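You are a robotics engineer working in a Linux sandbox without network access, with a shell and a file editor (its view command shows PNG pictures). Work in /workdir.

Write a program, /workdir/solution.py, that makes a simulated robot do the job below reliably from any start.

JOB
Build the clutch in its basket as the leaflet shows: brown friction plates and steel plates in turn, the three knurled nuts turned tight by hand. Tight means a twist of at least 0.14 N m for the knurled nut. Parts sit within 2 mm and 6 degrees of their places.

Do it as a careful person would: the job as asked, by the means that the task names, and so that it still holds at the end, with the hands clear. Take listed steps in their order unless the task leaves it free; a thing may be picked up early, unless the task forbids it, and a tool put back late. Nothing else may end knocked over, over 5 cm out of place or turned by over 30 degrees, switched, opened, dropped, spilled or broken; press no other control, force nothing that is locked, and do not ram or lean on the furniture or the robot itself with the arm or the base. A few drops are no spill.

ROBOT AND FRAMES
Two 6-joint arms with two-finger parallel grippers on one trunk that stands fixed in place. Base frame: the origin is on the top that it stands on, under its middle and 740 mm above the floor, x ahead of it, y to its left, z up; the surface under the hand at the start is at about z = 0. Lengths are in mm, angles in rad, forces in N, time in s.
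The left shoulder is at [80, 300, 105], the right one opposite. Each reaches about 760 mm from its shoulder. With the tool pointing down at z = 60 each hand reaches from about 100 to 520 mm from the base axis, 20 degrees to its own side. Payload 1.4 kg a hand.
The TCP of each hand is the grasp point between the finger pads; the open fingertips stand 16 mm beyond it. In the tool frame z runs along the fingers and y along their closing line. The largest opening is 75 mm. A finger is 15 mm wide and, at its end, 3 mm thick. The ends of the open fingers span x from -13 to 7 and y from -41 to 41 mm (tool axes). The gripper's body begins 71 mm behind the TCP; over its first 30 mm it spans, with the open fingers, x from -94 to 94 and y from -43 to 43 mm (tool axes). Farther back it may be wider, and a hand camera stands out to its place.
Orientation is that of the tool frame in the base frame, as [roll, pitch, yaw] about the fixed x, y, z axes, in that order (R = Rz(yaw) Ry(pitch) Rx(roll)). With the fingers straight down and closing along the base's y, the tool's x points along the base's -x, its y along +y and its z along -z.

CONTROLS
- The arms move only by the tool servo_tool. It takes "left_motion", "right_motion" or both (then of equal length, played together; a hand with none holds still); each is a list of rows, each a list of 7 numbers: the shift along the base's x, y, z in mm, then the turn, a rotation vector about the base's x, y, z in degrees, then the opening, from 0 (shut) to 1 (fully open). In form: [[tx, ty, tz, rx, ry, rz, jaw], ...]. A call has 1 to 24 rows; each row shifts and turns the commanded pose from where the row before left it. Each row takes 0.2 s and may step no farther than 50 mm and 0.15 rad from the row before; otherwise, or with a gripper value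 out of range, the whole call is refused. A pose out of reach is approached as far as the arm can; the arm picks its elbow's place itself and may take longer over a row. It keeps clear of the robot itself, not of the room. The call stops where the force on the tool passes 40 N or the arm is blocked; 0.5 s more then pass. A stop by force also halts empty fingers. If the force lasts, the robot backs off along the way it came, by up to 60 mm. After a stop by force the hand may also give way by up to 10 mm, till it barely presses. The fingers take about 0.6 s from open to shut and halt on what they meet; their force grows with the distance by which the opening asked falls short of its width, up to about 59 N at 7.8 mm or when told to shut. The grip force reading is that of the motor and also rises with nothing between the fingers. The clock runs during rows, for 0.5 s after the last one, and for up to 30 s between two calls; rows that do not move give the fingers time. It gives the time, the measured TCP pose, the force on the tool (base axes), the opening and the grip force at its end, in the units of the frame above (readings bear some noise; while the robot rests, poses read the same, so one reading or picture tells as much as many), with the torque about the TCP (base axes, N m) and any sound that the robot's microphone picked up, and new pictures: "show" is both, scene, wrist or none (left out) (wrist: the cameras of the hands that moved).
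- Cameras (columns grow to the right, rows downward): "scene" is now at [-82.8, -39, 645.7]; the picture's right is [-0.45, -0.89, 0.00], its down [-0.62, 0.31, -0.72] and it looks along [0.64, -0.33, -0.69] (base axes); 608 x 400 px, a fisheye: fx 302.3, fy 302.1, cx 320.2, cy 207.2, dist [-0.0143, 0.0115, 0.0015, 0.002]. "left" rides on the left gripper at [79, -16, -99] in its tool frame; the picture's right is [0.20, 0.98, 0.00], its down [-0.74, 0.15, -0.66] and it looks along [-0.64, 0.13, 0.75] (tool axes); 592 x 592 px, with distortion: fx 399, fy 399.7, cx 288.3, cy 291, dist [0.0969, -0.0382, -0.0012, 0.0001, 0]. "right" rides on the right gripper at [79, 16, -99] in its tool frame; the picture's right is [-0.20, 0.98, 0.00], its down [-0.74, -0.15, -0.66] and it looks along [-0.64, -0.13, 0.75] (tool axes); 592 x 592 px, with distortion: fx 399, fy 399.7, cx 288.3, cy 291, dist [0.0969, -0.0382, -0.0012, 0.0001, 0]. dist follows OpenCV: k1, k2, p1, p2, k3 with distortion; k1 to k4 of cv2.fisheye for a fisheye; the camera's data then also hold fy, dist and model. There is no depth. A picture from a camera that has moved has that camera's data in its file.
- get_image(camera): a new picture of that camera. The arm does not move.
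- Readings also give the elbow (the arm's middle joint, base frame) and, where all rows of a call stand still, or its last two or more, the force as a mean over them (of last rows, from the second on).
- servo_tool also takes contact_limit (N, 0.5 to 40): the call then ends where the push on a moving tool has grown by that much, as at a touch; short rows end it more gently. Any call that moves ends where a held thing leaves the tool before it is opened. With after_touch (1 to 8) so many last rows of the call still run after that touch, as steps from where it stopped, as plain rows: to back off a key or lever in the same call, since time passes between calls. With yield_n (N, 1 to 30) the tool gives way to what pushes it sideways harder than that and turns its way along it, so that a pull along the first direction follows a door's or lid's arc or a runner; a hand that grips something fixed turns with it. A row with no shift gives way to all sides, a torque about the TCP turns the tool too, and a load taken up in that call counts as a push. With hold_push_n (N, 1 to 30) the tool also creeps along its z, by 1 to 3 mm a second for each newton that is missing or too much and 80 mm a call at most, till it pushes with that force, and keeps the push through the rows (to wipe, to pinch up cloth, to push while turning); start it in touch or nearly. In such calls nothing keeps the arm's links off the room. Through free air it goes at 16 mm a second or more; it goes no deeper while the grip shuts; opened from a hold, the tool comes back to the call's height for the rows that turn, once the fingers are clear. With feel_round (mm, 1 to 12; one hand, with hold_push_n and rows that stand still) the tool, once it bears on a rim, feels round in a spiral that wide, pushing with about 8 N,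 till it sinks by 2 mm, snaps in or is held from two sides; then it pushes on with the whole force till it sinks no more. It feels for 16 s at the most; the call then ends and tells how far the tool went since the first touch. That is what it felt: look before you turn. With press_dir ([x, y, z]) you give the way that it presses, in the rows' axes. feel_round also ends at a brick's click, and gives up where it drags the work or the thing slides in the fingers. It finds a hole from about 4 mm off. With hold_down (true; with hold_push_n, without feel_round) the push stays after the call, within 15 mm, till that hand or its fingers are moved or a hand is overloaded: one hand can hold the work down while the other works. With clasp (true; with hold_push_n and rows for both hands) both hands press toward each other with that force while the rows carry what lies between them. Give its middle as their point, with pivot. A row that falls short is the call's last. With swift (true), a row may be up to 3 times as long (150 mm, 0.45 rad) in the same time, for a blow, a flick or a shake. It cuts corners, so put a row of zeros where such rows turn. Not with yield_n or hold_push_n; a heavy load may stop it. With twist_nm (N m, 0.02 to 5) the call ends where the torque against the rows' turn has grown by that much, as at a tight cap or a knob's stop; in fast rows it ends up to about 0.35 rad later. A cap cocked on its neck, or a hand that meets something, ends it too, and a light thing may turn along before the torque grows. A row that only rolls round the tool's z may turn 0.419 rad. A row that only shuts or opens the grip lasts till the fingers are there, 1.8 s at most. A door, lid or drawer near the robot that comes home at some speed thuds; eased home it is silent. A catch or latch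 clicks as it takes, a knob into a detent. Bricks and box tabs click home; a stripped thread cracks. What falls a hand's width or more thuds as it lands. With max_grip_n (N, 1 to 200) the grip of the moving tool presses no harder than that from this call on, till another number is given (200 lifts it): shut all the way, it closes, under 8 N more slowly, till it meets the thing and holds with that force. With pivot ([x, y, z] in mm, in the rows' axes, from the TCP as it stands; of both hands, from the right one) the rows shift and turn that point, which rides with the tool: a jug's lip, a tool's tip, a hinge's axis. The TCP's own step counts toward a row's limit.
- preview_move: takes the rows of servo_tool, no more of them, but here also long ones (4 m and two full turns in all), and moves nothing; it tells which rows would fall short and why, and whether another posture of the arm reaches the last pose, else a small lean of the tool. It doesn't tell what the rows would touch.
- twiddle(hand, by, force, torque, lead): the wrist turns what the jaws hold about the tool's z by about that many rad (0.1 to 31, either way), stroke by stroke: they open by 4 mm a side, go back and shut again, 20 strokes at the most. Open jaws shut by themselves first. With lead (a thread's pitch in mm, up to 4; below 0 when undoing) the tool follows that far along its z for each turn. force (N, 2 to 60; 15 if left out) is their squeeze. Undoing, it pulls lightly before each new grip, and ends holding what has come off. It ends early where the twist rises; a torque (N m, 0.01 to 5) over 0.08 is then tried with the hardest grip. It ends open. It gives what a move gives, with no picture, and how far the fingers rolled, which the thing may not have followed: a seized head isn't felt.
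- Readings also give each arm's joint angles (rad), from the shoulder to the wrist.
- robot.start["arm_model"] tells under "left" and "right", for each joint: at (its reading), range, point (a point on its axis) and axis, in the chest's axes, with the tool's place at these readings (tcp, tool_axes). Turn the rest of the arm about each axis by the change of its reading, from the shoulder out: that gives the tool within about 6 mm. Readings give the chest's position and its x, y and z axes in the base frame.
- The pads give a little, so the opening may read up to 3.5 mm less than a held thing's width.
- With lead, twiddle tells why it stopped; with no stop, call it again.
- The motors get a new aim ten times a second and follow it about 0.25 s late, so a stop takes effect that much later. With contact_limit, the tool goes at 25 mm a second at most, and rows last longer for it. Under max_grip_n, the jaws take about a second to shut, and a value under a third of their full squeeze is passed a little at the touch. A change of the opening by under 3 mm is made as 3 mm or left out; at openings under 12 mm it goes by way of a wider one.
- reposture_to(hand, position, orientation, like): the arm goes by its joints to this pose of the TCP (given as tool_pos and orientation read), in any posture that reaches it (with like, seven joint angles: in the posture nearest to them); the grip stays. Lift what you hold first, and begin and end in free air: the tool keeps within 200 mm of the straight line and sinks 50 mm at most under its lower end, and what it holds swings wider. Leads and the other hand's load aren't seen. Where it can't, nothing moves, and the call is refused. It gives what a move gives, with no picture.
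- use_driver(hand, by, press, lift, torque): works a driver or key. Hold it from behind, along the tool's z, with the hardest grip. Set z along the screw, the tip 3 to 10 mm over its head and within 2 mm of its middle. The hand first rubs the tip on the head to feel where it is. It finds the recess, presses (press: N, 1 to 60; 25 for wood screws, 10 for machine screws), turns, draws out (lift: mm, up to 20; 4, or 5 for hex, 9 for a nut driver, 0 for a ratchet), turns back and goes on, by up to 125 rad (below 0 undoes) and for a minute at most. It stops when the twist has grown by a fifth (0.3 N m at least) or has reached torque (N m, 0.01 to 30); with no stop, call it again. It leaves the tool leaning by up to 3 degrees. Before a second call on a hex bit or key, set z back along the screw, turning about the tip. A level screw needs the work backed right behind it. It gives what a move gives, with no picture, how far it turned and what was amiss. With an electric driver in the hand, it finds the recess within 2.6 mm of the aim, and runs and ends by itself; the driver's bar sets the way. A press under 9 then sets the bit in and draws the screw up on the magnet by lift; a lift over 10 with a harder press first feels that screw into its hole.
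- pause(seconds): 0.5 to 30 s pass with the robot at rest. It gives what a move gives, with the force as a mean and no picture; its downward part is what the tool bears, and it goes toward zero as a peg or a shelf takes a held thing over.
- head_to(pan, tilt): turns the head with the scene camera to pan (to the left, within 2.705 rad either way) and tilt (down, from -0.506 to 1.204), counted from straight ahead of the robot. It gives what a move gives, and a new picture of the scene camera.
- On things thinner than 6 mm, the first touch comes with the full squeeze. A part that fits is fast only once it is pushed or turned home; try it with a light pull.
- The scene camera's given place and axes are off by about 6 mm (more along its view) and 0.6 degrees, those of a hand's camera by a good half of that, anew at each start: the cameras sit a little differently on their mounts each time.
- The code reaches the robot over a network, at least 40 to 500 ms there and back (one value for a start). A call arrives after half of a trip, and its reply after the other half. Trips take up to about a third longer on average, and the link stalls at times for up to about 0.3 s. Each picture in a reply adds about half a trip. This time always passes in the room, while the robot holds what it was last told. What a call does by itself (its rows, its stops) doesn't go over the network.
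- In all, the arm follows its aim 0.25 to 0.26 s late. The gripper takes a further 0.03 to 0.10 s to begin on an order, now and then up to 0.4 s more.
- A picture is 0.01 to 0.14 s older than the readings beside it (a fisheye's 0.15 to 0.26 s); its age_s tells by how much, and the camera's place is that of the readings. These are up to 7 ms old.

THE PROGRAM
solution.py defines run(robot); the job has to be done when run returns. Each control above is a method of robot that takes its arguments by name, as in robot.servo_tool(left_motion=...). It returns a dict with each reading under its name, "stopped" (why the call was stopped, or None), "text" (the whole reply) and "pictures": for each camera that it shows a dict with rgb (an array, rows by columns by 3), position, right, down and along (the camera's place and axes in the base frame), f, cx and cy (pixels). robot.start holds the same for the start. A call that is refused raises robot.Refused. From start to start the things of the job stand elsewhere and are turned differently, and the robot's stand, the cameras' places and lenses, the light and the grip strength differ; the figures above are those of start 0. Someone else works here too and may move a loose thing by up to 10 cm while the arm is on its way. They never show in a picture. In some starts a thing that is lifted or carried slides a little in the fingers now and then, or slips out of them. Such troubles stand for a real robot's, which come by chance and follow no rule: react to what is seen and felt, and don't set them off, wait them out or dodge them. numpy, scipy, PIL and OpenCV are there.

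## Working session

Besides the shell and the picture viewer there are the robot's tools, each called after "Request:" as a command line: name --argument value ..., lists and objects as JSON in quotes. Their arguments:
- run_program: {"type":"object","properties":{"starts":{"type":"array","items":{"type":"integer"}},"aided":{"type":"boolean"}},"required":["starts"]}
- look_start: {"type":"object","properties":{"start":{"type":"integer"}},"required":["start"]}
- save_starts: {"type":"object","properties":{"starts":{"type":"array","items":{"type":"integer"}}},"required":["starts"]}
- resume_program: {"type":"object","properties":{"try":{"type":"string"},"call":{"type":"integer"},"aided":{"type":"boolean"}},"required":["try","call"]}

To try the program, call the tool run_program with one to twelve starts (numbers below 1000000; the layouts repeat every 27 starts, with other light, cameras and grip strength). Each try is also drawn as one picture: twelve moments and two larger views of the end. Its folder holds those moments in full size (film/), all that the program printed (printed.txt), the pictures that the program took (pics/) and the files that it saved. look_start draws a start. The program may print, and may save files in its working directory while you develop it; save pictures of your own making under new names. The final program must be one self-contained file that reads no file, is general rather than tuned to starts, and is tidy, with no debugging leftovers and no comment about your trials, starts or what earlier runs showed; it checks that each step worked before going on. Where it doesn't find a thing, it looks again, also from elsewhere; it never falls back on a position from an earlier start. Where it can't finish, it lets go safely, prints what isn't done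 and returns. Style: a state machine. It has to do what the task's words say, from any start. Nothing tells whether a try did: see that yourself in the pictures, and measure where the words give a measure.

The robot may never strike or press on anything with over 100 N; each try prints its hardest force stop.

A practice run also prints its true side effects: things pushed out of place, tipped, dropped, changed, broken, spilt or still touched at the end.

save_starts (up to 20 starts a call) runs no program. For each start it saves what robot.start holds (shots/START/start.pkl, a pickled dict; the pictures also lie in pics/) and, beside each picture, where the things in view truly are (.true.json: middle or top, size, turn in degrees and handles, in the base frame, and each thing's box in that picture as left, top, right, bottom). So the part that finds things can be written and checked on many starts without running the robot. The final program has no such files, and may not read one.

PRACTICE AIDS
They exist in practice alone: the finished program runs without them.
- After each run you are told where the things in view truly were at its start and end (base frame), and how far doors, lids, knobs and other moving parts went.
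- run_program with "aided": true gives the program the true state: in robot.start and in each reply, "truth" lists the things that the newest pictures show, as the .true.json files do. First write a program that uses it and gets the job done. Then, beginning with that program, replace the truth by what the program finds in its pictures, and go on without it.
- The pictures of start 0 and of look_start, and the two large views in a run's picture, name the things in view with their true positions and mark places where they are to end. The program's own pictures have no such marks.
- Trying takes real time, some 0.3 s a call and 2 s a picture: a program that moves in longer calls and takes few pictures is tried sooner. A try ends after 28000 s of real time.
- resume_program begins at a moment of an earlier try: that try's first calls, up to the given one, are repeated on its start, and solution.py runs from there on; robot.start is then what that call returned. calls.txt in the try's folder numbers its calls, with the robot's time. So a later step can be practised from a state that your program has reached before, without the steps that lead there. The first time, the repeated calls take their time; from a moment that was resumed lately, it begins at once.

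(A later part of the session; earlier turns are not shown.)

```bash
cd /workdir && cat src/a_geometry.py src/d_arm.py
```

```text
"""Builds the clutch in its basket: plates, pressure plate, bearing, pin, springs, retainers and nuts.

Everything is reckoned in the frame of the work fixture: the origin on the table under the basket,
x toward the racks, z up. Edge models of the fixture and of the parts are fitted to the pictures;
the fits on the fixture also correct the arms' readings. A state machine finds each part, clears it,
takes it, lines it up over its place by sight, sets it and checks it.
"""
from contextlib import suppress
from dataclasses import dataclass, field
from itertools import combinations, product

import cv2
import numpy as np
from numpy import cos, pi, radians, sin
from numpy.linalg import inv, norm
from scipy.spatial import ConvexHull, cKDTree

# ---------------------------------------------------------------- geometry

UP = np.array([0.0, 0.0, 1.0])
DOWN = np.diag([-1.0, 1.0, -1.0])


def unit(v):
    v = np.asarray(v, float)
    return v / (norm(v, axis=-1, keepdims=True) + 1e-12)


def rx(a):
    return np.array([[1, 0, 0], [0, cos(a), -sin(a)], [0, sin(a), cos(a)]])


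def ry(a):
    return np.array([[cos(a), 0, sin(a)], [0, 1, 0], [-sin(a), 0, cos(a)]])


def rz(a):
    return np.array([[cos(a), -sin(a), 0], [sin(a), cos(a), 0], [0, 0, 1]])


def rot(v):
    return cv2.Rodrigues(np.array(v, float))[0]


def rotvec(R):
    v = np.array([R[2, 1] - R[1, 2], R[0, 2] - R[2, 0], R[1, 0] - R[0, 1]]) / 2
    c = (np.trace(R) - 1) / 2
    if c < -0.99:
        return cv2.Rodrigues(np.array(R, float))[0].ravel()
    return v * np.arctan2(norm(v), c) / norm(v) if norm(v) > 1e-9 else v


def swing(a, b):
    """The shortest turn that takes direction a to direction b."""
    a, b = unit(a), unit(b)
    axis = np.cross(a, b)
    if norm(axis) < 1e-6 and a @ b < 0:
        return rot(pi * unit(np.cross(a, [0.6, 0.8, 0.01])))
    return rot(unit(axis) * np.arctan2(norm(axis), a @ b))


def pose(R=None, p=(0, 0, 0)):
    T = np.eye(4)
    T[:3, 3] = p
    if R is not None:
        T[:3, :3] = R
    return T


def apply(T, points):
    return np.asarray(points, float) @ T[:3, :3].T + T[:3, 3]


def nudge(T, d):
    """T shifted by d[:3] and turned about its own origin by d[3:]."""
    return pose(rot(d[3:]) @ T[:3, :3], T[:3, 3] + d[:3])


def gap(A, B):
    """The nudge that takes A to B."""
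    return np.r_[B[:3, 3] - A[:3, 3], rotvec(B[:3, :3] @ A[:3, :3].T)]


def lifted(T, height):
    return pose(None, height * UP) @ T


def tilt(T):
    """Degrees between a thing's axis and the vertical."""
    return np.degrees(np.arccos(np.clip(T[2, 2], -1, 1)))


def spread(xy, z, lean, yaw):
    """A pose's covariance from its standard deviations in mm and degrees."""
    return np.diag(np.r_[xy, xy, z, radians([lean, lean, yaw])] ** 2)


def box(xs, ys, zs):
    """Corners of a box; the first four go round its face at zs[0]."""
    round_about = ((0, 0), (1, 0), (1, 1), (0, 1))
    return np.array([(xs[i], ys[j], z) for z in zs for i, j in round_about], float)


def faces(corners):
    return np.unique(ConvexHull(corners).equations.round(3), axis=0)


# ---------------------------------------------------------------- the arms

# The joints' ranges, less a nearly straight elbow, which the arm follows poorly, and a turn toward the trunk.
LOWEST = np.array([-2.583, -1.536, 0.52, -1.536, 0.035, -2.059])
HIGHEST = np.array([1.9, 2.059, 3.054, 1.536, 3.107, 2.059])
OPEN = 75.0
ROWS = 24

# An arm's errors: its stand (6), its joints' zeros (6), their sag (3), its hand (6), and what changes from place to place (6).
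ERROR_SIZES = np.r_[12, 12, 8, radians([0.7, 0.7, 1.2]), radians([2.5] * 6), radians([0.5] * 3),
                    2, 2, 2, radians([0.6] * 3), 0.8, 0.8, 0.8, radians([0.25] * 3)]
LOCAL = slice(21, 27)


class Arm:
    """One arm: its kinematics, what has been learnt of their errors, and its moves."""

    def __init__(self, robot, hand):
        self.robot, self.hand, self.sign = robot, hand, 1 if hand == 'right' else -1
        self.foot = np.array([60.0, -300 * self.sign, 105])
        self.stand = pose()         # the robot's base frame in the fixture's frame
        self.errors, self.cov = np.zeros(27), np.diag(ERROR_SIZES ** 2)
        self.mount = None           # the camera in the tool frame
        self.calibrated = False
        self.jaw = OPEN
        self.q = self.cut_short = None
        self.refused = []           # postures that the robot has stopped short of
        self.read(robot.start)
        self.aim = self.reading     # where the commands so far would bring the tool, as it is read

    # -- the arm as it is read

    def chain(self, q):
        """The places of shoulder, elbow and both wrist joints, and the tool's pose, in the base frame."""
        R = rz(self.sign * q[0])
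        joints = [self.foot + R @ [20, 0, 0]]
        for angle, link in zip(q[1:4], ([0, 0, 264], [-60, 0, 245], [0, 0, 74])):
            R = R @ ry(angle)
            joints.append(joints[-1] + R @ link)
        R = R @ rx(self.sign * (q[4] - pi / 2)) @ rz(self.sign * q[5])
        return np.array(joints), pose(R, joints[-1] + R @ [44, 0, 166.3])

    def angles(self, T):
        """Joint angles for a tool pose in the base frame; beyond reach the elbow comes out straight."""
        R = T[:3, :3]
        wrist = T[:3, 3] - R @ [44, 0, 166.3] - self.foot
        azimuth = np.arctan2(wrist[1], wrist[0])
        local = rz(-azimuth) @ R
        lean, pitch = -np.arcsin(np.clip(local[1, 2], -1, 1)), np.arctan2(local[0, 2], local[2, 2]) % (2 * pi)
        rest = rx(-lean) @ ry(-pitch) @ local
        u, v = np.hypot(*wrist[:2]) - 20 - 74 * sin(pitch), wrist[2] - 74 * cos(pitch)
        forearm = np.hypot(60, 245)
        bend = np.arccos(np.clip((u * u + v * v - 264 ** 2 - forearm ** 2) / (2 * 264 * forearm), -1, 1))
        shoulder = np.arctan2(u, v) - np.arctan2(forearm * sin(bend), 264 + forearm * cos(bend))
        elbow = bend + np.arctan2(60, 245)
        return np.array([self.sign * azimuth, shoulder, elbow, pitch - shoulder - elbow,
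                         pi / 2 + self.sign * lean, self.sign * np.arctan2(rest[1, 0], rest[0, 0])])

    def read(self, reply):
        roll, pitch, yaw = reply[self.hand + '_orientation']
        reading = pose(rz(yaw) @ ry(pitch) @ rx(roll), reply[self.hand + '_tool_pos'])
        if self.q is not None:
            self.forget(norm(gap(self.reading, reading) * [1, 1, 1, 150, 150, 150]))
        self.reading, self.q = reading, self.angles(reading)
        self.width, self.force = reply[self.hand + '_width'], np.array(reply[self.hand + '_ft_force'])
        self.twist = -reading[:3, 2] @ reply[self.hand + '_moment']
        return reply

    # -- the arm as it truly stands

    @staticmethod
    def bent(q, errors):
        """How far the joints truly stand from their readings."""
        hand, forearm, upper_arm = 150 * sin(q[1:4].sum()), 250 * sin(q[1] + q[2] - 0.24), 264 * sin(q[1])
        levers = np.array([upper_arm + forearm + hand, forearm + hand, hand]) / 400
        return errors[6:12] + np.r_[0, errors[12:15] * levers, 0, 0]

    def ends(self, errors):
        return nudge(self.stand, errors[:6]), nudge(pose(), errors[15:21] + errors[LOCAL])

    def tool(self, q=None, errors=None):
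        """The tool's true pose at the readings q."""
        q, errors = self.q if q is None else q, self.errors if errors is None else errors
        stand, hand = self.ends(errors)
        return stand @ self.chain(q + self.bent(q, errors))[1] @ hand

    def joints(self, q):
        return apply(self.ends(self.errors)[0], self.chain(q + self.bent(q, self.errors))[0])

    def base(self):
        return apply(self.ends(self.errors)[0], self.foot)

    def solve(self, T, margin=0.04):
        """The readings at which the tool truly has the pose T, or None."""
        stand, hand = self.ends(self.errors)
        true = self.angles(inv(stand) @ T @ inv(hand))
        q = true - self.bent(true - self.bent(true, self.errors), self.errors)
        within = np.all(q > LOWEST + margin) and np.all(q < HIGHEST - margin) and true[2] > 0.27
        return q if within else None

    def facing(self, p, pitch=0, roll=0):
        """A tool pose at p, leaning away from the arm's base by pitch degrees."""
        out = np.asarray(p, float) - self.base()
        return pose(rz(np.arctan2(out[1], out[0])) @ ry(-radians(pitch)) @ rz(radians(roll)) @ DOWN, p)

    def forget(self, travel):
        """What was learnt for one place fades as the arm moves on."""
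        fade = np.ones(27)
        fade[LOCAL] = np.exp(-0.03 - travel / 120) if travel > 0.3 else 1
        self.errors = self.errors * fade
        self.cov = self.cov * np.outer(fade, fade) + np.diag((1 - fade ** 2) * ERROR_SIZES ** 2)

    def sensitivity(self):
        """How each error moves the fixture as the hand's camera sees it."""
        back = inv(self.tool())
        return np.array([gap(pose(), self.tool(errors=self.errors + 1e-4 * e) @ back) for e in np.eye(27)]).T / -1e-4

    def learn(self, J, fit):
        """Takes in where a picture shows the fixture."""
        S, gain, info = J @ self.cov @ J.T, self.cov @ J.T, 0.05 * fit.info
        self.errors = self.errors + gain @ np.linalg.solve(S, gap(pose(), fit.T))
        self.cov = self.cov - gain @ info @ inv(S @ info + np.eye(6)) @ gain.T
        self.cov = (self.cov + self.cov.T) / 2

    # -- moves

    def play(self, path, trust=0.35, **options):
        """Runs through the joint readings in path, a row for each; with no path it stands still for a row.

        The joints trail their command. A share (trust) of what they then lack is taken as lasting, and is
        made up for in the next move.
        """
        poses = [self.chain(q)[1] for q in path] or [self.aim]
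        while True:
            part, poses = poses[:ROWS], poses[ROWS:]
            steps = [gap(a, b) for a, b in zip([self.aim] + part, part)]
            rows = [[*map(float, np.r_[d[:3], np.degrees(d[3:])]), self.jaw / OPEN] for d in steps]
            reply = self.read(self.robot.servo_tool(**{self.hand + '_motion': rows}, **options))
            self.cut_short = reply['stopped'] or next((str(reply[k]) for k in reply if 'out of reach' in k), None)
            self.aim = self.reading if self.cut_short else part[-1]
            if self.cut_short or not poses:
                self.aim = nudge(self.aim, trust * gap(self.aim, self.reading))
                return reply

    def between(self, a, b, step, turn=0.138):
        """Joint readings from a to b, so that the tool steps no farther than step (mm) and turn (rad)."""
        poses = [self.chain(a + t * (b - a))[1] for t in np.linspace(0, 1, 9)]
        steps = np.array([gap(A, B) for A, B in zip(poses, poses[1:])])
        n = int(max(8 * norm(steps[:, :3], axis=1).max() / step, 8 * norm(steps[:, 3:], axis=1).max() / turn,
                    250 * abs(b[2] - a[2]) / step)) + 1
        return [a + (b - a) * (k + 1) / n for k in range(n)]

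    def follow(self, route, step=42, **options):
        """Goes through the joint readings of a route."""
        legs = zip([self.angles(self.aim)] + route, route)
        return self.play([q for a, b in legs for q in self.between(a, b, step)], **options)

    def glide(self, *goals, step=12, **options):
        """Goes in straight lines through true poses."""
        start, route = self.tool(self.angles(self.aim)), []
        for goal in goals:
            d = gap(start, goal)
            n = int(max(norm(d[:3]) / step, norm(d[3:]) / 0.12)) + 1
            route += [self.solve(nudge(start, d * (k + 1) / n), -0.01) for k in range(n)]
            start = goal
        if route[-1] is None:
            raise Trouble('the %s arm cannot reach that far' % self.hand)
        return self.follow([q for q in route if q is not None], **options)

    def settle(self, goal, sideways, upward, tries=3):
        """Works off what the soft joints leave between the tool and its goal."""
        for _ in range(tries):
            d = gap(goal, self.tool())
            if norm(d[:2]) < sideways and abs(d[2]) < upward and norm(d[3:]) < radians(1):
                break
            self.aim = nudge(self.aim, 0.5 * gap(self.aim, self.reading))
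            self.glide(goal)

    def grip(self, width, **options):
        self.jaw = float(np.clip(width, 0, OPEN))
        return self.play([], 0, **options)


class Trouble(Exception):
    """A step did not work."""


class NoWay(Trouble):
    """There is no free way to a posture."""
```

```bash
cd /workdir && cat src/b_shapes.py
```

```text
# ---------------------------------------------------------------- models of the things

class Shape:
    """A solid of turned profiles and convex blocks, with points along the edges that show."""

    def __init__(self, step=1.5):
        self.step = step
        self.points, self.tangents = np.zeros((0, 3)), np.zeros((0, 3))
        self.cones, self.blocks, self.corners, self.skins = [], [], [], {}

    def edge(self, points, tangents):
        self.points = np.vstack([self.points, points])
        self.tangents = np.vstack([self.tangents, tangents])
        return self

    def circle(self, r, z, at=(0, 0), arc=(0, 360)):
        first, last = radians(arc)
        n = max(4, int(max(r, 3) * (last - first) / self.step))
        a = first + (np.arange(n) + 0.5) * (last - first) / n
        return self.edge(np.c_[at[0] + r * cos(a), at[1] + r * sin(a), 0 * a + z], np.c_[-sin(a), cos(a), 0 * a])

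    def line(self, a, b):
        a, b = np.array(a, float), np.array(b, float)
        n = max(1, int(norm(b - a) / self.step + 0.37))
        return self.edge(a + np.outer((np.arange(n) + 0.5) / n, b - a), np.tile(unit(b - a), (n, 1)))

    def lathe(self, profile, rims, at=(0, 0), sides=True):
        """A profile of (r, z) turned about the vertical; rims lists the profile's points that show as edges."""
        for k in rims:
            self.circle(*profile[k], at)
        self.cones += [(*at, *a, *b, sides) for a, b in zip(profile, profile[1:])]
        return self

    def block(self, corners, edges=(), turn=0):
        corners = np.array(corners, float) @ rz(radians(turn)).T
        self.corners.append(corners)
        self.blocks.append(faces(corners))
        for path in edges:
            for a, b in zip(path, path[1:]):
                self.line(corners[a], corners[b])
        return self

    def outline(self, eye):
        """Edge points and tangents, with the flanks of the turned solids as they show from the eye."""
        points, tangents = [self.points], [self.tangents]
        for x, y, r0, z0, r1, z1, sides in self.cones:
            if not sides or z1 - z0 < 1.4:
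                continue
            e = eye[:2] - (x, y)
            k = (r0 + (r1 - r0) * (eye[2] - z0) / (z1 - z0)) / (norm(e) + 1e-9)
            if abs(k) >= 1:
                continue
            n = max(1, int((z1 - z0) / self.step + 0.37))
            for a in np.arctan2(e[1], e[0]) + np.array([-1, 1]) * np.arccos(k):
                low, high = (np.array([x + r * cos(a), y + r * sin(a), z]) for r, z in ((r0 + .02, z0), (r1 + .02, z1)))
                points.append(low + np.outer((np.arange(n) + 0.5) / n, high - low))
                tangents.append(np.tile(unit(high - low), (n, 1)))
        return np.vstack(points), np.vstack(tangents)

    def hides(self, eye, P, grow=-0.15):
        """Which of the points P the solid hides from the eye."""
        length = norm(eye - P, axis=1)
        D = (eye - P) / length[:, None]
        hidden = np.zeros(len(P), bool)
        with np.errstate(all='ignore'):
            for x, y, r0, z0, r1, z1, _ in self.cones:
                X, Y = P[:, 0] - x, P[:, 1] - y
                if abs(z1 - z0) < 1e-3:
                    t = (z0 - P[:, 2]) / D[:, 2]
                    r = np.hypot(X + t * D[:, 0], Y + t * D[:, 1])
                    hidden |= (t > 0.5) & (t < length) & (r > min(r0, r1)) & (r < max(r0, r1))
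                    continue
                slope = (r1 - r0) / (z1 - z0)
                r, w = r0 + slope * (P[:, 2] - z0), slope * D[:, 2]
                a, b = D[:, 0] ** 2 + D[:, 1] ** 2 - w * w, X * D[:, 0] + Y * D[:, 1] - r * w
                root = np.sqrt(b * b - a * (X * X + Y * Y - r * r))
                for t in ((root - b) / a, (-root - b) / a):
                    z = P[:, 2] + t * D[:, 2]
                    hidden |= (t > 0.5) & (t < length) & (z > min(z0, z1)) & (z < max(z0, z1))
            for planes in self.blocks:
                d = planes[:, :3] @ D.T
                t = (grow - planes[:, :3] @ P.T - planes[:, 3:]) / np.where(np.abs(d) < 1e-9, 1e-9, d)
                hidden |= np.maximum(np.where(d < 0, t, 0).max(0), 0) < np.minimum(np.where(d < 0, 1e9, t).min(0), length)
        return hidden

    def skin(self, step):
        """Points all over the surface, about a step apart."""
        if step not in self.skins:
            points = []
            for x, y, r0, z0, r1, z1, _ in self.cones:
                for t in np.linspace(0, 1, int(np.hypot(r1 - r0, z1 - z0) / step) + 2):
                    r = r0 + t * (r1 - r0)
                    a = np.linspace(0, 2 * pi, int(2 * pi * r / step) + 6, endpoint=False)
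                    points.append(np.c_[x + r * cos(a), y + r * sin(a), 0 * a + z0 + t * (z1 - z0)])
            for corners in self.corners:
                for a, b, c in corners[ConvexHull(corners).simplices]:
                    n = int(max(norm(a - b), norm(b - c), norm(c - a)) / step) + 2
                    s, t = (g.ravel() for g in np.meshgrid(*[np.linspace(0, 1, n)] * 2))
                    points.append((a + np.outer(s, b - a) + np.outer(t, c - a))[s + t < 1.0001])
            points = np.vstack(points)
            self.skins[step] = points[np.unique((points / (0.6 * step)).round(), axis=0, return_index=True)[1]]
        return self.skins[step]

    def size(self):
        """Centre and radius of a ball round the solid."""
        if 'ball' not in self.skins:
            points = self.skin(8)
            centre = (points.min(0) + points.max(0)) / 2
            self.skins['ball'] = centre, norm(points - centre, axis=1).max() + 2
        return self.skins['ball']


POSTS = [rz(k * 2 * pi / 3) @ [26.45, 0, 0] for k in range(3)]
HUB_TOP, STUD_TOP, STACK_FLOOR = 57.45, 102.0, 36.5
PITCH = 1.0                     # of the studs' thread


def base_shape():
    s = Shape().block(box((-67.85, 67.85), (-67.85, 67.85), (7, 0)), [(0, 1, 2, 3, 0)])
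    for at in product((-60.4, 60.4), repeat=2):
        s.circle(4.2, 7.3, at)
    return s


def basket_shape():
    s = Shape().lathe([(63.5, 7), (63.5, 19), (58, 19), (58, 24), (0, 24)], (), sides=False)
    s.lathe([(51, 35.5), (51, STACK_FLOOR), (34.1, STACK_FLOOR), (34.1, 54.5), (32, HUB_TOP), (0, HUB_TOP)],
            (1, 3, 4), sides=False)
    levels = ((52.5, 8.93, 24), (57.55, 8.93, 24), (52.5, 8.93, 57.8), (57.55, 8.93, 57.8),
              (55.15, 14.65, 62), (57.55, 14.65, 62))
    for k, side in product(range(6), (1, -1)):
        corners = []
        for r, half_slot, z in levels:
            a = pi / 6 - np.arcsin(half_slot / r)
            corners += [(r, 0, z), (r * cos(a), side * r * sin(a), z)]
        s.block(corners, [(1, 5, 9, 11, 7, 3), (4, 5, 7), (8, 9), (10, 11)], 60 * k)
    spline = [(r, y, z) for z in (STACK_FLOOR, 53.75) for r in (33.1, 37.8) for y in (-4.5, 4.5)]
    spline += [(r, y, HUB_TOP) for r in (33.5, 31.5) for y in (-0.6, 0.6)]
    for k in range(12):
        s.block(spline, [(2, 6, 8), (3, 7, 9), (6, 7), (2, 3)], 15 + 30 * k)
    for post in POSTS:
        s.lathe([(5, HUB_TOP), (5, 86.5), (3, 88.5), (3, 101.3), (2.3, STUD_TOP), (0, STUD_TOP)], (0, 1, 4), post[:2])
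    return s


def stand_shape():
    s = Shape(2).lathe([(24, 0), (24, 3), (0, 3)], (1,)).circle(3, 3.2)
    for k in range(3):
        s.block(box((20, 55), (-3, 3), (12, 0)), [(0, 1, 2, 3, 0), (1, 5), (2, 6)], 120 * k)
    return s


def rack_shape():
    s = Shape(3).block(box((-22, 22), (-150, 150), (12, 0)), [(0, 1, 2, 3, 0)])
    for at in product((-16, 16), (-144, 144)):
        s.circle(2.7, 12.2, at)
    return s


def friction_shape():
    s = Shape().lathe([(51, -1.5), (51, 1.5), (38.5, 1.5), (38.5, -1.5), (51, -1.5)], ())
    s.circle(50.3, 1.5).circle(39, 1.5)
    for k in range(6):
        s.block(box((50.4, 57.5), (-7.75, 7.75), (1.5, -1.5)), [(0, 1, 2, 3)], 30 + 60 * k)
    for k in range(24):
        R = rz(radians(15 * k + 0.9))
        s.line(R @ [39, 0, 1.5], R @ [50.3, 0, 1.5])
    return s


def steel_shape():
    s = Shape().lathe([(51, -1), (51, 1), (38.5, 1), (38.5, -1), (51, -1)], (0, 1))
    tooth = [(r, y, z) for z in (1, -1) for r, y in ((38.3, 3.65), (35, 3.25), (35, -3.25), (38.3, -3.65))]
    for k in range(12):
        s.circle(38.5, 1, arc=(30 * k + 5.4, 30 * k + 24.6)).block(tooth, [(0, 1, 2, 3)], 30 * k)
    return s


def pressure_shape():
    s = Shape().lathe([(0, -10), (51, -10), (51, -4), (15.7, -4), (15.7, 10), (14.3, 10), (13.3, 9), (13.3, 5), (0, 5)],
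                      (1, 2, 3, 4, 5))
    for post in POSTS:
        s.circle(5.55, -4, post[:2])
    return s


def finger_shape(width):
    sections = ((16, -5, 7, 0, 2.8), (-10.5, -27.6, 6.6, 0.7, 7.7), (-35, -50.1, 6.9, 2.4, 17.6), (-71, -94, 7, 0, 18))
    s = Shape(1)
    for side in (1, -1):
        rings = [box((x0, x1), side * (width / 2 + np.array([y0, y1])), (z,)) for z, x0, x1, y0, y1 in sections]
        for k, edges in enumerate(([(4, 0, 1, 2, 6)], [(0, 4), (2, 6)], [])):
            s.block(np.vstack(rings[k:k + 2]), edges)
    return s


def turned(profile, rims):
    return Shape(0.8).lathe(profile, rims)


@dataclass(eq=False)
class Kind:
    """A kind of part. Its origin is its middle, its z the axis that points up once it is built in."""
    name: str
    count: int
    shape: Shape
    radius: float
    half: float                 # half of its height
    colour: str
    bites: tuple                # how far below its top the fingertips reach, best first
    waist: tuple = None         # radius and middle height of the band that the fingers hold
    fold: int = 0               # degrees after which it looks the same again; 0 if it is round
    either_way: bool = True     # the same when upside down


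FRICTION = Kind('friction plate', 4, friction_shape(), 51, 1.5, 'brown', (5.5, 2.6), fold=60)
STEEL = Kind('steel plate', 3, steel_shape(), 51, 1, 'metal', (5, 1.7), fold=30)
PRESSURE = Kind('pressure plate', 1, pressure_shape(), 51, 10, 'metal', (10, 7), (15.7, 4), 120, False)
BEARING = Kind('release bearing', 1, turned(
    [(4.9, -5), (12.3, -5), (13, -4.4), (13, 4.4), (12.9, 5), (10.6, 5), (7.3, 5), (4.9, 5), (4.9, -5)], (0, 1, 4, 5, 6, 7))
    .circle(10.6, -5).circle(7.3, -5), 13, 5, 'metal', (5.5, 7.5, 3.8), (13, 0))
PIN = Kind('lifter pin', 1, turned(
    [(0, -10.25), (4.55, -10.25), (4.55, -1.25), (7.5, -1.25), (7.5, 9.2), (6, 10.25), (0, 10.25)], (1, 3, 5)),
    7.5, 10.25, 'grey', (9, 6), (7.5, 4), either_way=False)
SPRING = Kind('spring', 3, turned(
    [(5.7, -14), (8.25, -14), (8.1, -13), (8.1, 13), (8.4, 14), (5.7, 14), (5.7, -14)], (0, 1, 4, 5)),
    8.5, 14, 'red', (11, 7), (8.5, 5))
RETAINER = Kind('spring retainer', 3, turned(
    [(4.05, -2), (9.3, -2), (9.8, -1.6), (9.8, 1.6), (9.95, 2), (4.05, 2), (3.3, 0.8), (3.3, -0.8), (4.05, -2)], (0, 1, 4, 5)),
    10, 2, 'grey', (6.5, 3.6), (10, 0))
NUT = Kind('knurled nut', 3, turned(
    [(3, -7), (6.1, -7), (6.1, -3.4), (9.4, -3.4), (9.85, -2.8), (9.85, 6.4), (9.6, 7), (3, 7), (3, -7)], (0, 1, 2, 3, 6, 7)),
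    10, 7, 'yellow', (9.5, 6), (10, 2), either_way=False)
PLATES = (FRICTION, STEEL, PRESSURE)
SMALL = (BEARING, PIN, SPRING, RETAINER, NUT)

BASE, BASKET, STAND, RACK = base_shape(), basket_shape(), stand_shape(), rack_shape()
STANDS = list(product((-110, 30), (-305, -165, 165, 305)))
FIXED = ([(BASE, pose())] + [(STAND, pose(None, (x, y, 0))) for x, y in STANDS]
         + [(RACK, pose(None, (135, y, 0))) for y in (-240, 240)])
POCKETS = {NUT: [(135, -y, 10) for y in (115, 165, 215)], RETAINER: [(135, y, 20) for y in (115, 165, 215)]}

# The bench that the fixture is screwed to, and what stands on it.
BENCH = np.array([(-360, -700), (420, 700)])
WALL = Shape().block(box((415, 440), (-760, 760), (0, 500)))
BINS = Shape().block(box((226, 405), (-625, -398), (0, 78)))
LEAFLET = Shape(5).block([(x, y, z) for x, z in ((0, 0), (134, 265), (193, 0)) for y in (-210, 210)], [(0, 1, 3, 2, 0)])
POLE = Shape().lathe([(52, 0), (52, 12), (32, 12), (32, 620), (0, 620)], ())
ARM_PLATE = Shape().block(box((-38, 38), (-104, 104), (0, 5)))
ARM_FOOT = Shape().lathe([(45, 0), (45, 110), (0, 110)], ())
ARM_COLUMN = Shape().lathe([(45, 0), (45, 70), (68, 140), (68, 420), (0, 420)], ())


@dataclass(eq=False)
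class Part:
    kind: Kind
    T: np.ndarray
    sure: float = 0.0           # pixels to a millimetre in the best picture that its model has fitted
    view: np.ndarray = None     # the camera's pose in the last picture that showed it
    score: float = 0.0          # how well its model fitted there
    built: bool = False
    tries: int = 0              # how often something has gone wrong with it
    balked: bool = False        # it would not go into its place as it was held
    moves: int = 0              # how often it has been put down
    barred: list = field(default_factory=list)   # tool poses that have failed on it

    @property
    def p(self):
        return self.T[:3, 3]
```

```bash
cd /workdir && cat src/c_vision.py; cat dev/m_far.py dev/m_full.py dev/trace.py dev/replay.py
```

```text
# ---------------------------------------------------------------- pictures and edge fits

@dataclass
class Fit:
    T: np.ndarray
    score: float = 0.0          # how much of the outline lies on edges of the picture
    count: int = 0              # edge points in sight
    info: np.ndarray = None     # what the picture tells of the pose (an inverse covariance)


class View:
    """A picture, its lens, its camera's pose T, and the known solids that may stand in front of things."""

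    def __init__(self, picture):
        self.rgb = np.ascontiguousarray(picture['rgb'])
        u, _, vt = np.linalg.svd(np.array([picture['right'], picture['down'], picture['along']], float).T)
        self.given = self.T = pose(u @ vt, picture['position'])
        self.focal = np.array([picture['f'], picture.get('fy', picture['f'])])
        self.centre = np.array([picture['cx'], picture['cy']])
        self.dist = np.array(picture['dist'], float)
        self.fisheye = picture['model'] == 'fisheye'
        self.soft = cv2.GaussianBlur(22 * np.sqrt(self.rgb.astype(np.float32) + 12), (0, 0), 0.7)
        self.solids, self.cache = [], {}

    @property
    def eye(self):
        return self.T[:3, 3]

    def project(self, P):
        X, k = (np.asarray(P, float) - self.eye) @ self.T[:3, :3], self.dist
        if self.fisheye:
            r = np.hypot(X[..., 0], X[..., 1]) + 1e-9
            t = np.arctan2(r, X[..., 2])
            scale = t * np.polyval([k[3], k[2], k[1], k[0], 1], t * t) / r
            return X[..., :2] * scale[..., None] * self.focal + self.centre
        z = np.maximum(X[..., 2], 1e-3)
        x, y = X[..., 0] / z, X[..., 1] / z
        r2 = np.minimum(x * x + y * y, 1.6)
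        g = 1 + r2 * (k[0] + r2 * (k[1] + r2 * k[4]))
        return np.stack([x * g + 2 * k[2] * x * y + k[3] * (r2 + 2 * x * x),
                         y * g + 2 * k[3] * x * y + k[2] * (r2 + 2 * y * y)], -1) * self.focal + self.centre

    def rays(self, uv):
        uv = np.asarray(uv, float)
        lens = np.array([[self.focal[0], 0, self.centre[0]], [0, self.focal[1], self.centre[1]], [0, 0, 1]])
        undistort = cv2.fisheye.undistortPoints if self.fisheye else cv2.undistortPoints
        flat = undistort(uv.reshape(-1, 1, 2), lens, self.dist).reshape(uv.shape)
        return unit(np.concatenate([flat, np.ones(flat.shape[:-1] + (1,))], -1)) @ self.T[:3, :3].T

    def ground(self, uv, z):
        """Where the pixels' rays meet the height z."""
        d = self.rays(uv)
        return self.eye + d * ((z - self.eye[2]) / np.minimum(d[..., 2], -1e-3))[..., None]

    def scale(self, p):
        """Pixels to a millimetre at p."""
        return self.focal[0] / norm(p - self.eye)

    def framed(self, uv, border=3):
        return np.all((uv > border) & (uv < np.array(self.rgb.shape[1::-1]) - 1 - border), axis=-1)

    def behind(self, shape, T, P, grow=0.5):
        """Which points a solid hides."""
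        centre, radius = shape.size()
        back = inv(T)
        eye, Q = apply(back, self.eye), apply(back, P)
        rays = unit(Q - eye)
        hidden = (centre - eye) @ (centre - eye) - (rays @ (centre - eye)) ** 2 < (radius + grow) ** 2
        if hidden.any():
            hidden[hidden] = shape.hides(eye, Q[hidden], grow)
        return hidden

    def shows(self, P, but=None):
        """Which points are in the picture, with no known solid (but those of one owner) in front of them."""
        seen = self.framed(self.project(P))
        if not seen.any():
            return seen
        middle = P[seen].mean(0)
        line, width = middle - self.eye, norm(P[seen] - middle, axis=1).max()
        for owner, shape, T in self.solids:
            centre, radius = shape.size()
            offset = apply(T, centre) - self.eye
            apart = norm(offset - line * np.clip(offset @ line / (line @ line), 0, 1))
            if owner is not but and apart < radius + width:
                seen[seen] = ~self.behind(shape, T, P[seen])
        return seen

    def edges(self, shape, T, but=None):
        """The shape's edge points that are in sight, and their tangents, in its own frame."""
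        eye = apply(inv(T), self.eye)
        P, D = shape.outline(eye)
        keep = norm(np.cross(unit(P - eye), D), axis=1) > 0.3
        keep[keep] = ~shape.hides(eye, P[keep])
        keep[keep] = self.shows(apply(T, P[keep]), but)
        return P[keep], D[keep]

    def trace(self, P, D):
        """Pixels and picture normals of edge points."""
        uv = self.project(P)
        return uv, unit(self.project(P + 0.2 * D) - uv)[:, ::-1] * [1, -1]

    def steps(self, uv, normal, reach):
        """The strongest changes of colour along each normal: their offsets and weights."""
        s = np.arange(-reach - 0.5, reach + 0.6, 0.5)
        line, along = uv[:, None] + s[:, None] * normal[:, None], 1.2 * normal[:, None, ::-1] * [1, -1]
        a, b, c = (sample(self.soft, line + k * along) for k in (-1, 0, 1))
        mean = (a + b + c) / 3
        g = np.maximum(norm(mean[:, 2:] - mean[:, :-2], axis=-1) - norm(c - a, axis=-1)[:, 1:-1] / 2.4, 0)
        left, mid, right = g[:, :-2], g[:, 1:-1], g[:, 2:]
        peak = np.where((mid > left) & (mid >= right) & (mid > 3), mid, 0)
        at = s[2:-2] + 0.25 * (left - right) / np.minimum(left - 2 * mid + right, -1e-6) * (peak > 0)
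        best = np.argsort(-peak, 1)[:, :4]
        peak = np.take_along_axis(peak, best, 1)
        return np.take_along_axis(at, best, 1), peak / (peak + 12)

    def fit(self, shape, T, cov, prior=None, sigmas=(4, 2.5, 1.5, 1, 0.7), but=None):
        """Draws the shape from T onto the picture's edges; cov is how far it may be from the prior pose."""
        prior, stiffness = T if prior is None else prior, inv(cov)
        for k, sigma in enumerate(sigmas):
            if k % 2 == 0:
                P, D = self.edges(shape, T, but)
            if len(P) < 8:
                return Fit(T)
            X = apply(T, P)
            uv, normal = self.trace(X, D @ T[:3, :3].T)
            at, strength = self.steps(uv, normal, int(2.5 * sigma + 2))
            G = np.stack([((self.project(X + 0.01 * e) - uv) * normal).sum(1) * 100 for e in np.eye(3)], 1)
            J, off, d = np.c_[G, np.cross(X - T[:3, 3], G)], gap(prior, T), np.zeros(6)
            for _ in range(8):
                pull = strength * np.exp(-0.5 * ((at - (J @ d)[:, None]) / sigma) ** 2)
                total = pull.sum(1)
                found = total / (total + 0.25)
                weight = found / (2 * sigma ** 2)
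                info = J.T @ (J * weight[:, None])
                d = np.linalg.solve(info + stiffness,
                                    J.T @ (weight * (pull * at).sum(1) / (total + 1e-9)) - stiffness @ off)
            T = nudge(T, d)
        return Fit(T, found.mean(), len(P), info)

    def ranged(self, T, prior, cov):
        """A small thing's size tells its distance poorly: slides its pose along the line of sight toward a prior place."""
        ray = unit(T[:3, 3] - self.eye)
        pull = ray @ inv(cov[:3, :3])
        return pose(None, ray * (pull @ (prior - T[:3, 3])) / (pull @ ray + 1 / 16)) @ T

    def grain(self):
        """The edges' directions as doubled angles, weighted by how clear the edges are."""
        if 'grain' not in self.cache:
            gx, gy = cv2.Sobel(self.soft, -1, 1, 0) / 8, cv2.Sobel(self.soft, -1, 0, 1) / 8
            xx, yy, xy = (gx * gx).sum(2), (gy * gy).sum(2), (gx * gy).sum(2)
            m = np.sqrt(xx + yy) + 1e-6
            weight = (m > 2) / ((m + 8) * m)
            self.cache['grain'] = cv2.GaussianBlur(np.dstack([(xx - yy) * weight, 2 * xy * weight]), (0, 0), 1.5)
        return self.cache['grain']

    def slide(self, shape, T, reach, but=None, level=False):
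        """Slides the shape across the picture, by up to reach pixels, to where its outline matches best.

        It swings about the eye, or with level it keeps its height and its turn.
        """
        P, D = self.edges(shape, T, but)
        if len(P) < 8:
            return Fit(T)
        uv, n = self.trace(apply(T, P), D @ T[:3, :3].T)
        pixel = uv.round().astype(int)
        (x0, y0), (x1, y1) = pixel.min(0), pixel.max(0) + 1
        template = np.zeros((y1 - y0, x1 - x0, 2), np.float32)
        np.add.at(template, (pixel[:, 1] - y0, pixel[:, 0] - x0),
                  np.c_[n[:, 0] ** 2 - n[:, 1] ** 2, 2 * n[:, 0] * n[:, 1]])
        padded = cv2.copyMakeBorder(self.grain(), *[reach] * 4, cv2.BORDER_CONSTANT)
        match = cv2.matchTemplate(padded[y0:y1 + 2 * reach, x0:x1 + 2 * reach], template, cv2.TM_CCORR) / len(P)
        _, score, _, place = cv2.minMaxLoc(match)
        if level:
            return Fit(pose(T[:3, :3], self.ground(self.project(T[:3, 3]) + place - reach, T[2, 3])), score, len(P))
        turn = swing(*self.rays([uv.mean(0), uv.mean(0) + place - reach]))
        return Fit(pose(turn, self.eye - turn @ self.eye) @ T, score, len(P))

    def search(self, shape, guesses, cov, reach, but=None, level=False):
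        """The best fit from several guesses."""
        slid = sorted((self.slide(shape, T, reach, but, level) for T in guesses), key=lambda f: -f.score)
        return max((self.fit(shape, f.T, cov, but=but) for f in slid[:4]), key=lambda f: f.score)


def sample(image, uv):
    uv = np.asarray(uv, np.float32)
    grid = uv if uv.ndim == 3 else uv[None]
    values = cv2.remap(image, grid[..., 0], grid[..., 1], cv2.INTER_LINEAR, borderMode=cv2.BORDER_REPLICATE)
    return values if uv.ndim == 3 else values[0]


class Fixture:
    """The basket with its base, the stands and the racks, fitted as one. The basket can turn on its base."""

    def __init__(self):
        self.basket = pose()

    @property
    def members(self):
        return [(BASKET, self.basket)] + FIXED

    def outline(self, eye):
        points, tangents = [], []
        for shape, T in self.members:
            own_eye = apply(inv(T), eye)
            P, D = shape.outline(own_eye)
            keep = ~shape.hides(own_eye, P)
            points.append(apply(T, P[keep]))
            tangents.append(D[keep] @ T[:3, :3].T)
        return np.vstack(points), np.vstack(tangents)

    def hides(self, eye, P):
        return (norm(P[:, :2], axis=1) > 66) & BASKET.hides(eye, P)
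def run(robot):
    """Only brings the awkward parts (far or tilted) to handy spots."""
    robot = _L['robot'] = Proxy(robot); log('start', startno()); job = Job(robot); w = job.world
    Step.goal = lambda s, b: Goal(pose(None, (0, 0, 5000)), seat=True)
    def awkward(p): return p.tries < 4 and (norm((p.p - w.right.base())[:2]) > 560 and p.p[1] < 0 or tilt(p.T) % 174 > 20)
    def choose(j):
        log('== choose'); snapshot(j, 'choose')
        if robot.last['clock'] > 420: return None
        parts = [p for p in w.loose() if awkward(p)]
        if not parts:
            if sum(p.kind in (PIN, NUT, BEARING, PRESSURE) for p in w.parts) < 6 and j.rounds < 2:
                if not j.scan(w.right): j.rounds, j.outlooks, w.seen[:] = j.rounds + 1, {}, False
                return j.choose
            return None
        j.part = j.topmost(min(parts, key=lambda p: (p.tries, -p.moves, norm((p.p - w.right.base())[:2])))); j.setbacks = 0
        return j.inspect
    Job.choose = choose
    guarded(job)
    print(' '.join(pp(p) for p in w.loose() if p.moves or awkward(p)))
def run(robot):
    robot = _L['robot'] = Proxy(robot); log('start', startno()); guarded(Job(robot), limit=1700)
import sys as _sys, resource as _res, traceback as _tb
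_L = {'f': None, 'robot': None}
def log(*a):
    if _L['f'] is None: _L['f'] = open(_L.get('path', 'log.txt'), 'w')
    r = _L['robot']; print('#%d t%.0f c%.0f' % (r.n, r.last.get('clock', 0), _tm.process_time()), *a, file=_L['f'], flush=True)
_seen = {}
def print(*a, **k):
    import builtins
    if 'file' not in k and a and a[0] == 'Trouble:':
        key = str(a[1])[:40]; _seen[key] = _seen.get(key, 0) + 1
        if _seen[key] > 1: return
        a = ('T:', str(a[1])[:70])
    builtins.print(*a, **k)
SHORT = {FRICTION: 'F', STEEL: 'S', PRESSURE: 'PP', BEARING: 'bear', PIN: 'pin', SPRING: 'spr', RETAINER: 'ret', NUT: 'nut', None: '-'}
def ps(T): return '(%.1f,%.1f,%.1f t%.0f y%.0f)' % (*T[:3, 3], tilt(T), np.degrees(np.arctan2(T[1, 0], T[0, 0])))
def pp(p): return SHORT[p.kind] + ps(p.T) + 's%.1f' % p.sure
def gs(d): return '[%.1f %.1f %.1f|%.1f %.1f %.1f]' % (*d[:3], *np.degrees(d[3:]))
def wrap(cls, name, before=None, after=None):
    f = getattr(cls, name) if cls else globals()[name]
    def g(*a, **k):
        c = before(*a, **k) if before else None
        r = f(*a, **k)
        if after: after(r, c, *a, **k)
        return r
    g.__name__ = name
    if cls: setattr(cls, name, g)
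    else: globals()[name] = g
def _state(name):
    def b(job):
        log('==', name, pp(job.part) + true_of(job.part) if job.part and name in ('inspect', 'grasp', 'make_room', 'rake') else '', 'todo%d' % len(job.todo) if name == 'choose' else '')
        if name in ('choose', 'run_down', 'insert', 'check', 'recover') and _L.get('snap', True): snapshot(job, name)
    wrap(Job, name, b)
for _n in 'prepare search choose inspect make_room rake grasp carry put_down insert start_thread run_down tighten check recover finish'.split(): _state(_n)
_CONST = {**{SHORT[k]: k for k in PLATES + SMALL}, **{n: globals()[n] for n in 'WALL BINS POLE LEAFLET ARM_PLATE'.split()}}
class _P(_pk.Pickler):
    def persistent_id(s, o):
        if isinstance(o, Proxy) or o is _L['robot']: return 'robot'
        for k, v in _CONST.items():
            if o is v: return k
        if type(o).__module__ == __name__ and isinstance(o, type): return 'cls:' + o.__name__
        if o is _mk: return 'cls:_mk'
    def reducer_override(s, o):
        if type(o).__name__ in ('Job', 'Fixture', 'World', 'Arm', 'Part', 'Step', 'Plan', 'Grip', 'Goal'): return _mk, (type(o).__name__,), o.__dict__
        return NotImplemented
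def _mk(n): return object.__new__(globals()[n])
class _U(_pk.Unpickler):
    def persistent_load(s, k): return _L['robot'] if k == 'robot' else globals()[k[4:]] if k.startswith('cls:') else _CONST[k]
def snapshot(job, name):
    try: _snapshot(job, name)
    except Exception as e: log('snapshot failed', e)
def _snapshot(job, name):
    o, job.outlooks = job.outlooks, {}
    _os.makedirs('snap', exist_ok=True)
    with open('snap/%04d_%s.pkl' % (job.robot.n, name), 'wb') as f: _P(f).dump(job)
    job.outlooks = o
def restore(path):
    job = _U(open(path, 'rb')).load(); n = len(job.todo); job.todo = job.todo if _L.get('keep') else leaflet_steps()[-n:]; return job
def _kit(r, c, w, view, arm, cov):
    m = view.ground(view.centre * [1, .7], 20); d = apply(r.T, m) - m
    log('   kit %.2f n%d shift %.1f %.1f %.1f' % (r.score, r.count, *d))
wrap(World, 'fixture_in', None, _kit)
def _perc(r, c, w, arm):
    new = [p for p in w.parts if p not in c]; gone = [p for p in c if p not in w.parts]
    moved = [pp(p) for p in c if p in w.parts and norm(p.p - c[p][:3, 3]) > 2]
    log('   perceive', arm.hand[0], '+', ' '.join(map(pp, new)), '-', ' '.join(map(pp, gone)), '~', ' '.join(moved))
wrap(World, 'perceive', lambda w, arm: {p: p.T for p in w.parts}, _perc)
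wrap(World, 'weigh', lambda w, v, a: w.held, lambda r, c, w, v, a: log('   weigh', r, '%.2f' % _L.get('rate', 0), gs(gap(c, w.held)), 'part', ps(w.load.T), 'w%.1f' % a.width, 'F', a.force, true_of(w.load)))
wrap(None, 'refit', None, lambda r, c, *a, **k: _L.__setitem__('rate', r.score))
wrap(World, 'seated', None, lambda r, c, w, v, p, seat: log('   seated', SHORT[p.kind], '%.2f n0' % p.score, ps(p.T), 'off', gs(gap(seat, p.T)), true_of(p), 'turn %.1f' % np.degrees(gap(pose(), w.fixture.basket)[5])))
def _plan(r, c, job, part):
    log('   plan', pp(part), None if not r else '%s cost %.1f slant %.0f w%.0f held %s q %s -> %s %s' % (r.arm.hand[0], r.cost, r.grip.slant, r.grip.width, r.grip.held[:3, 3], r.arm.solve(r.take @ inv(r.grip.held), -.1), 'seat' if r.goal.seat else 'spot', ps(r.put)))
wrap(Job, 'plan_for', None, _plan)
wrap(None, 'raking', None, lambda r, c, arm, p, s: log('   raking', r and (ps(r[0]), ps(r[1]), arm.solve(r[0], -.1))))
wrap(Arm, 'grip', None, lambda r, c, a, w, **k: (w != NUT_FREE and k.get('max_grip_n', 200) == 200) and log('   grip %.0f -> %.1f tool %s' % (w, a.width, ps(a.tool()))))
wrap(Arm, 'play', None, lambda r, c, a, *x, **k: a.cut_short and log('   CUT', a.cut_short))
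wrap(Job, 'stroke', None, lambda r, c, j, *a, **k: log('   stroke', np.round(a, 2), 'deg %.0f' % (r[0] * 360), r[1], 'tw %.2f' % _L.get('tw', 0), _L.get('F'), _L.get('err')))
def _tw(r, c, a, *x, **k):
    if 'twist_nm' in k: _L.update(tw=a.twist, F=a.force, err=gs(gap(a.reading, a.chain(x[0][-1])[1])) if x[0] else '')
wrap(Arm, 'play', None, _tw)
wrap(Job, 'nut_height', None, lambda r, c, j, h: log('   nut_height %.1f -> %.1f' % (h, r), '%.2f' % _L.get('rate', 0), ps(j.part.T), true_of(j.part), 'turn %.1f' % np.degrees(gap(pose(), j.world.fixture.basket)[5])))
def _tr(self, *a): Exception.__init__(self, *a); log('!! TROUBLE', *a)
Trouble.__init__ = _tr
def which(robot):
    key = np.array(robot.start['pictures']['scene']['position']) if 'scene' in robot.start['pictures'] else np.zeros(3)
    m = _pk.load(open('/workdir/dev/startkeys.pkl', 'rb'))
    return next((s for s, k in m.items() if norm(k - key) < .01), None)
def summary(job):
    log('parts', ' '.join(map(pp, job.world.parts)))
    print('calls', job.robot.n, 'cpu %.0f' % _tm.process_time(), 'MB', _res.getrusage(0).ru_maxrss // 1024, 'todo', len(job.todo), 'troubles', list(_seen.values()))
_SH = {'friction plate': 'F', 'steel clutch plate': 'S', 'clutch spring': 'spr', 'release bearing': 'bear', 'lifter pin': 'pin', 'knurled nut': 'nut', 'pressure plate': 'PP', 'spring retainer': 'ret'}
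def startno(): return int(_os.getcwd().split('start')[-1].split('_')[0].split('/')[0])
def true_of(part):
    t = _L['robot'].last.get('truth')
    if not t: return ''
    if 'K' not in _L and _L['robot'].start.get('truth'): t = _L['robot'].start['truth'] + t
    t = t['things'] if isinstance(t, dict) else t
    b = next((x for x in t if 'basket' in x['name']), None)
    if b: _L['K'] = inv(pose(rz(radians(b['yaw'] + 90)), (*b['centre'][:2], 0)))
    if 'K' not in _L: return ''
    c = [(apply(_L['K'], x['centre']), x) for x in t if _SH.get(x['name']) == SHORT[part.kind]]
    if not c: return 'TRUE none'
    p, x = min(c, key=lambda c: norm(c[0] - part.p))
    return 'TRUE(%.1f,%.1f,%.1f t%s y%.0f z%s)' % (*p, x['tilt'], x['yaw'] + np.degrees(np.arctan2(_L['K'][1, 0], _L['K'][0, 0])), x['foot_top_z'])
def text(r): return ' '.join(str(r['text']).split())[:420]
def guarded(job, state=None, limit=3000):
    choose = Job.choose
    Job.choose = lambda j: choose(j) if j.robot.last['clock'] < limit else None
    if state: Job.prepare = getattr(Job, state)
    try: job.run()
    except Exception: log(_tb.format_exc()); print(_tb.format_exc()[-400:])
    summary(job)
"""Replays a run from a snapshot up to a call, open loop, with the current code: job,view,arm = at(run, call)"""
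import sys,glob,pickle; sys.path.insert(0,'/workdir/dev')
import soldev as S; from soldev import *
from sheet import sheet
_C={}
def calls(run):
    if run not in _C:
        f=open(f'/workdir/runs/{run}/calls.pkl','rb');L=[]
        while True:
            try: L.append(pickle.load(f))
            except Exception: break
        _C.clear();_C[run]=L
    return _C[run]
def reply(run,i):
    r=dict(calls(run)[i][2])
    if r.get('pictures'): r['pictures']={k:{**v,'rgb':cv2.imdecode(v['rgb'],1) if v['rgb'].ndim<3 else v['rgb']} for k,v in r['pictures'].items()}
    return r
class R:
    n=0;last={};Refused=KeyError
    def servo_tool(s,**k): return s.last
def load(run,i,name=''):
    rb=R();S._L.update(robot=rb,path='/tmp/x.txt',keep=True,snap=False)
    f=max(f for f in glob.glob(f'/workdir/runs/{run}/snap/*{name}.pkl') if int(f.split('/')[-1][:4])<i)
    return restore(f),int(f.split('/')[-1][:4]),rb
def at(run,i,name=''):
    """state from the last snapshot before call i; arms' errors followed through the pictures in between"""
    job,n,rb=load(run,i,name);w=job.world;view=None
    for k in range(n+1,i+1):
        nm,kw,r=calls(run)[k]
        if not isinstance(r,dict) or nm!='servo_tool': continue
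        arm=w.right if 'right_motion' in kw else w.left;rb.last=reply(run,k);rb.n=k
        if r.get('pictures'): view=w.look(arm)
        else: arm.read(rb.last)
    return job,view,arm
def truth(run,i):
    r0=calls(run)[0][2];out=[]
    K=next((inv(pose(rz(radians(b['yaw']+90)),(*b['centre'][:2],0))) for c in calls(run) if isinstance(c[2],dict) for b in c[2].get('truth') or [] if 'basket' in b['name']))
    return [(S._SH[t['name']],apply(K,t['centre']),t['tilt'],t['foot_top_z']) for t in calls(run)[i][2].get('truth') or [] if t['name'] in S._SH]
```

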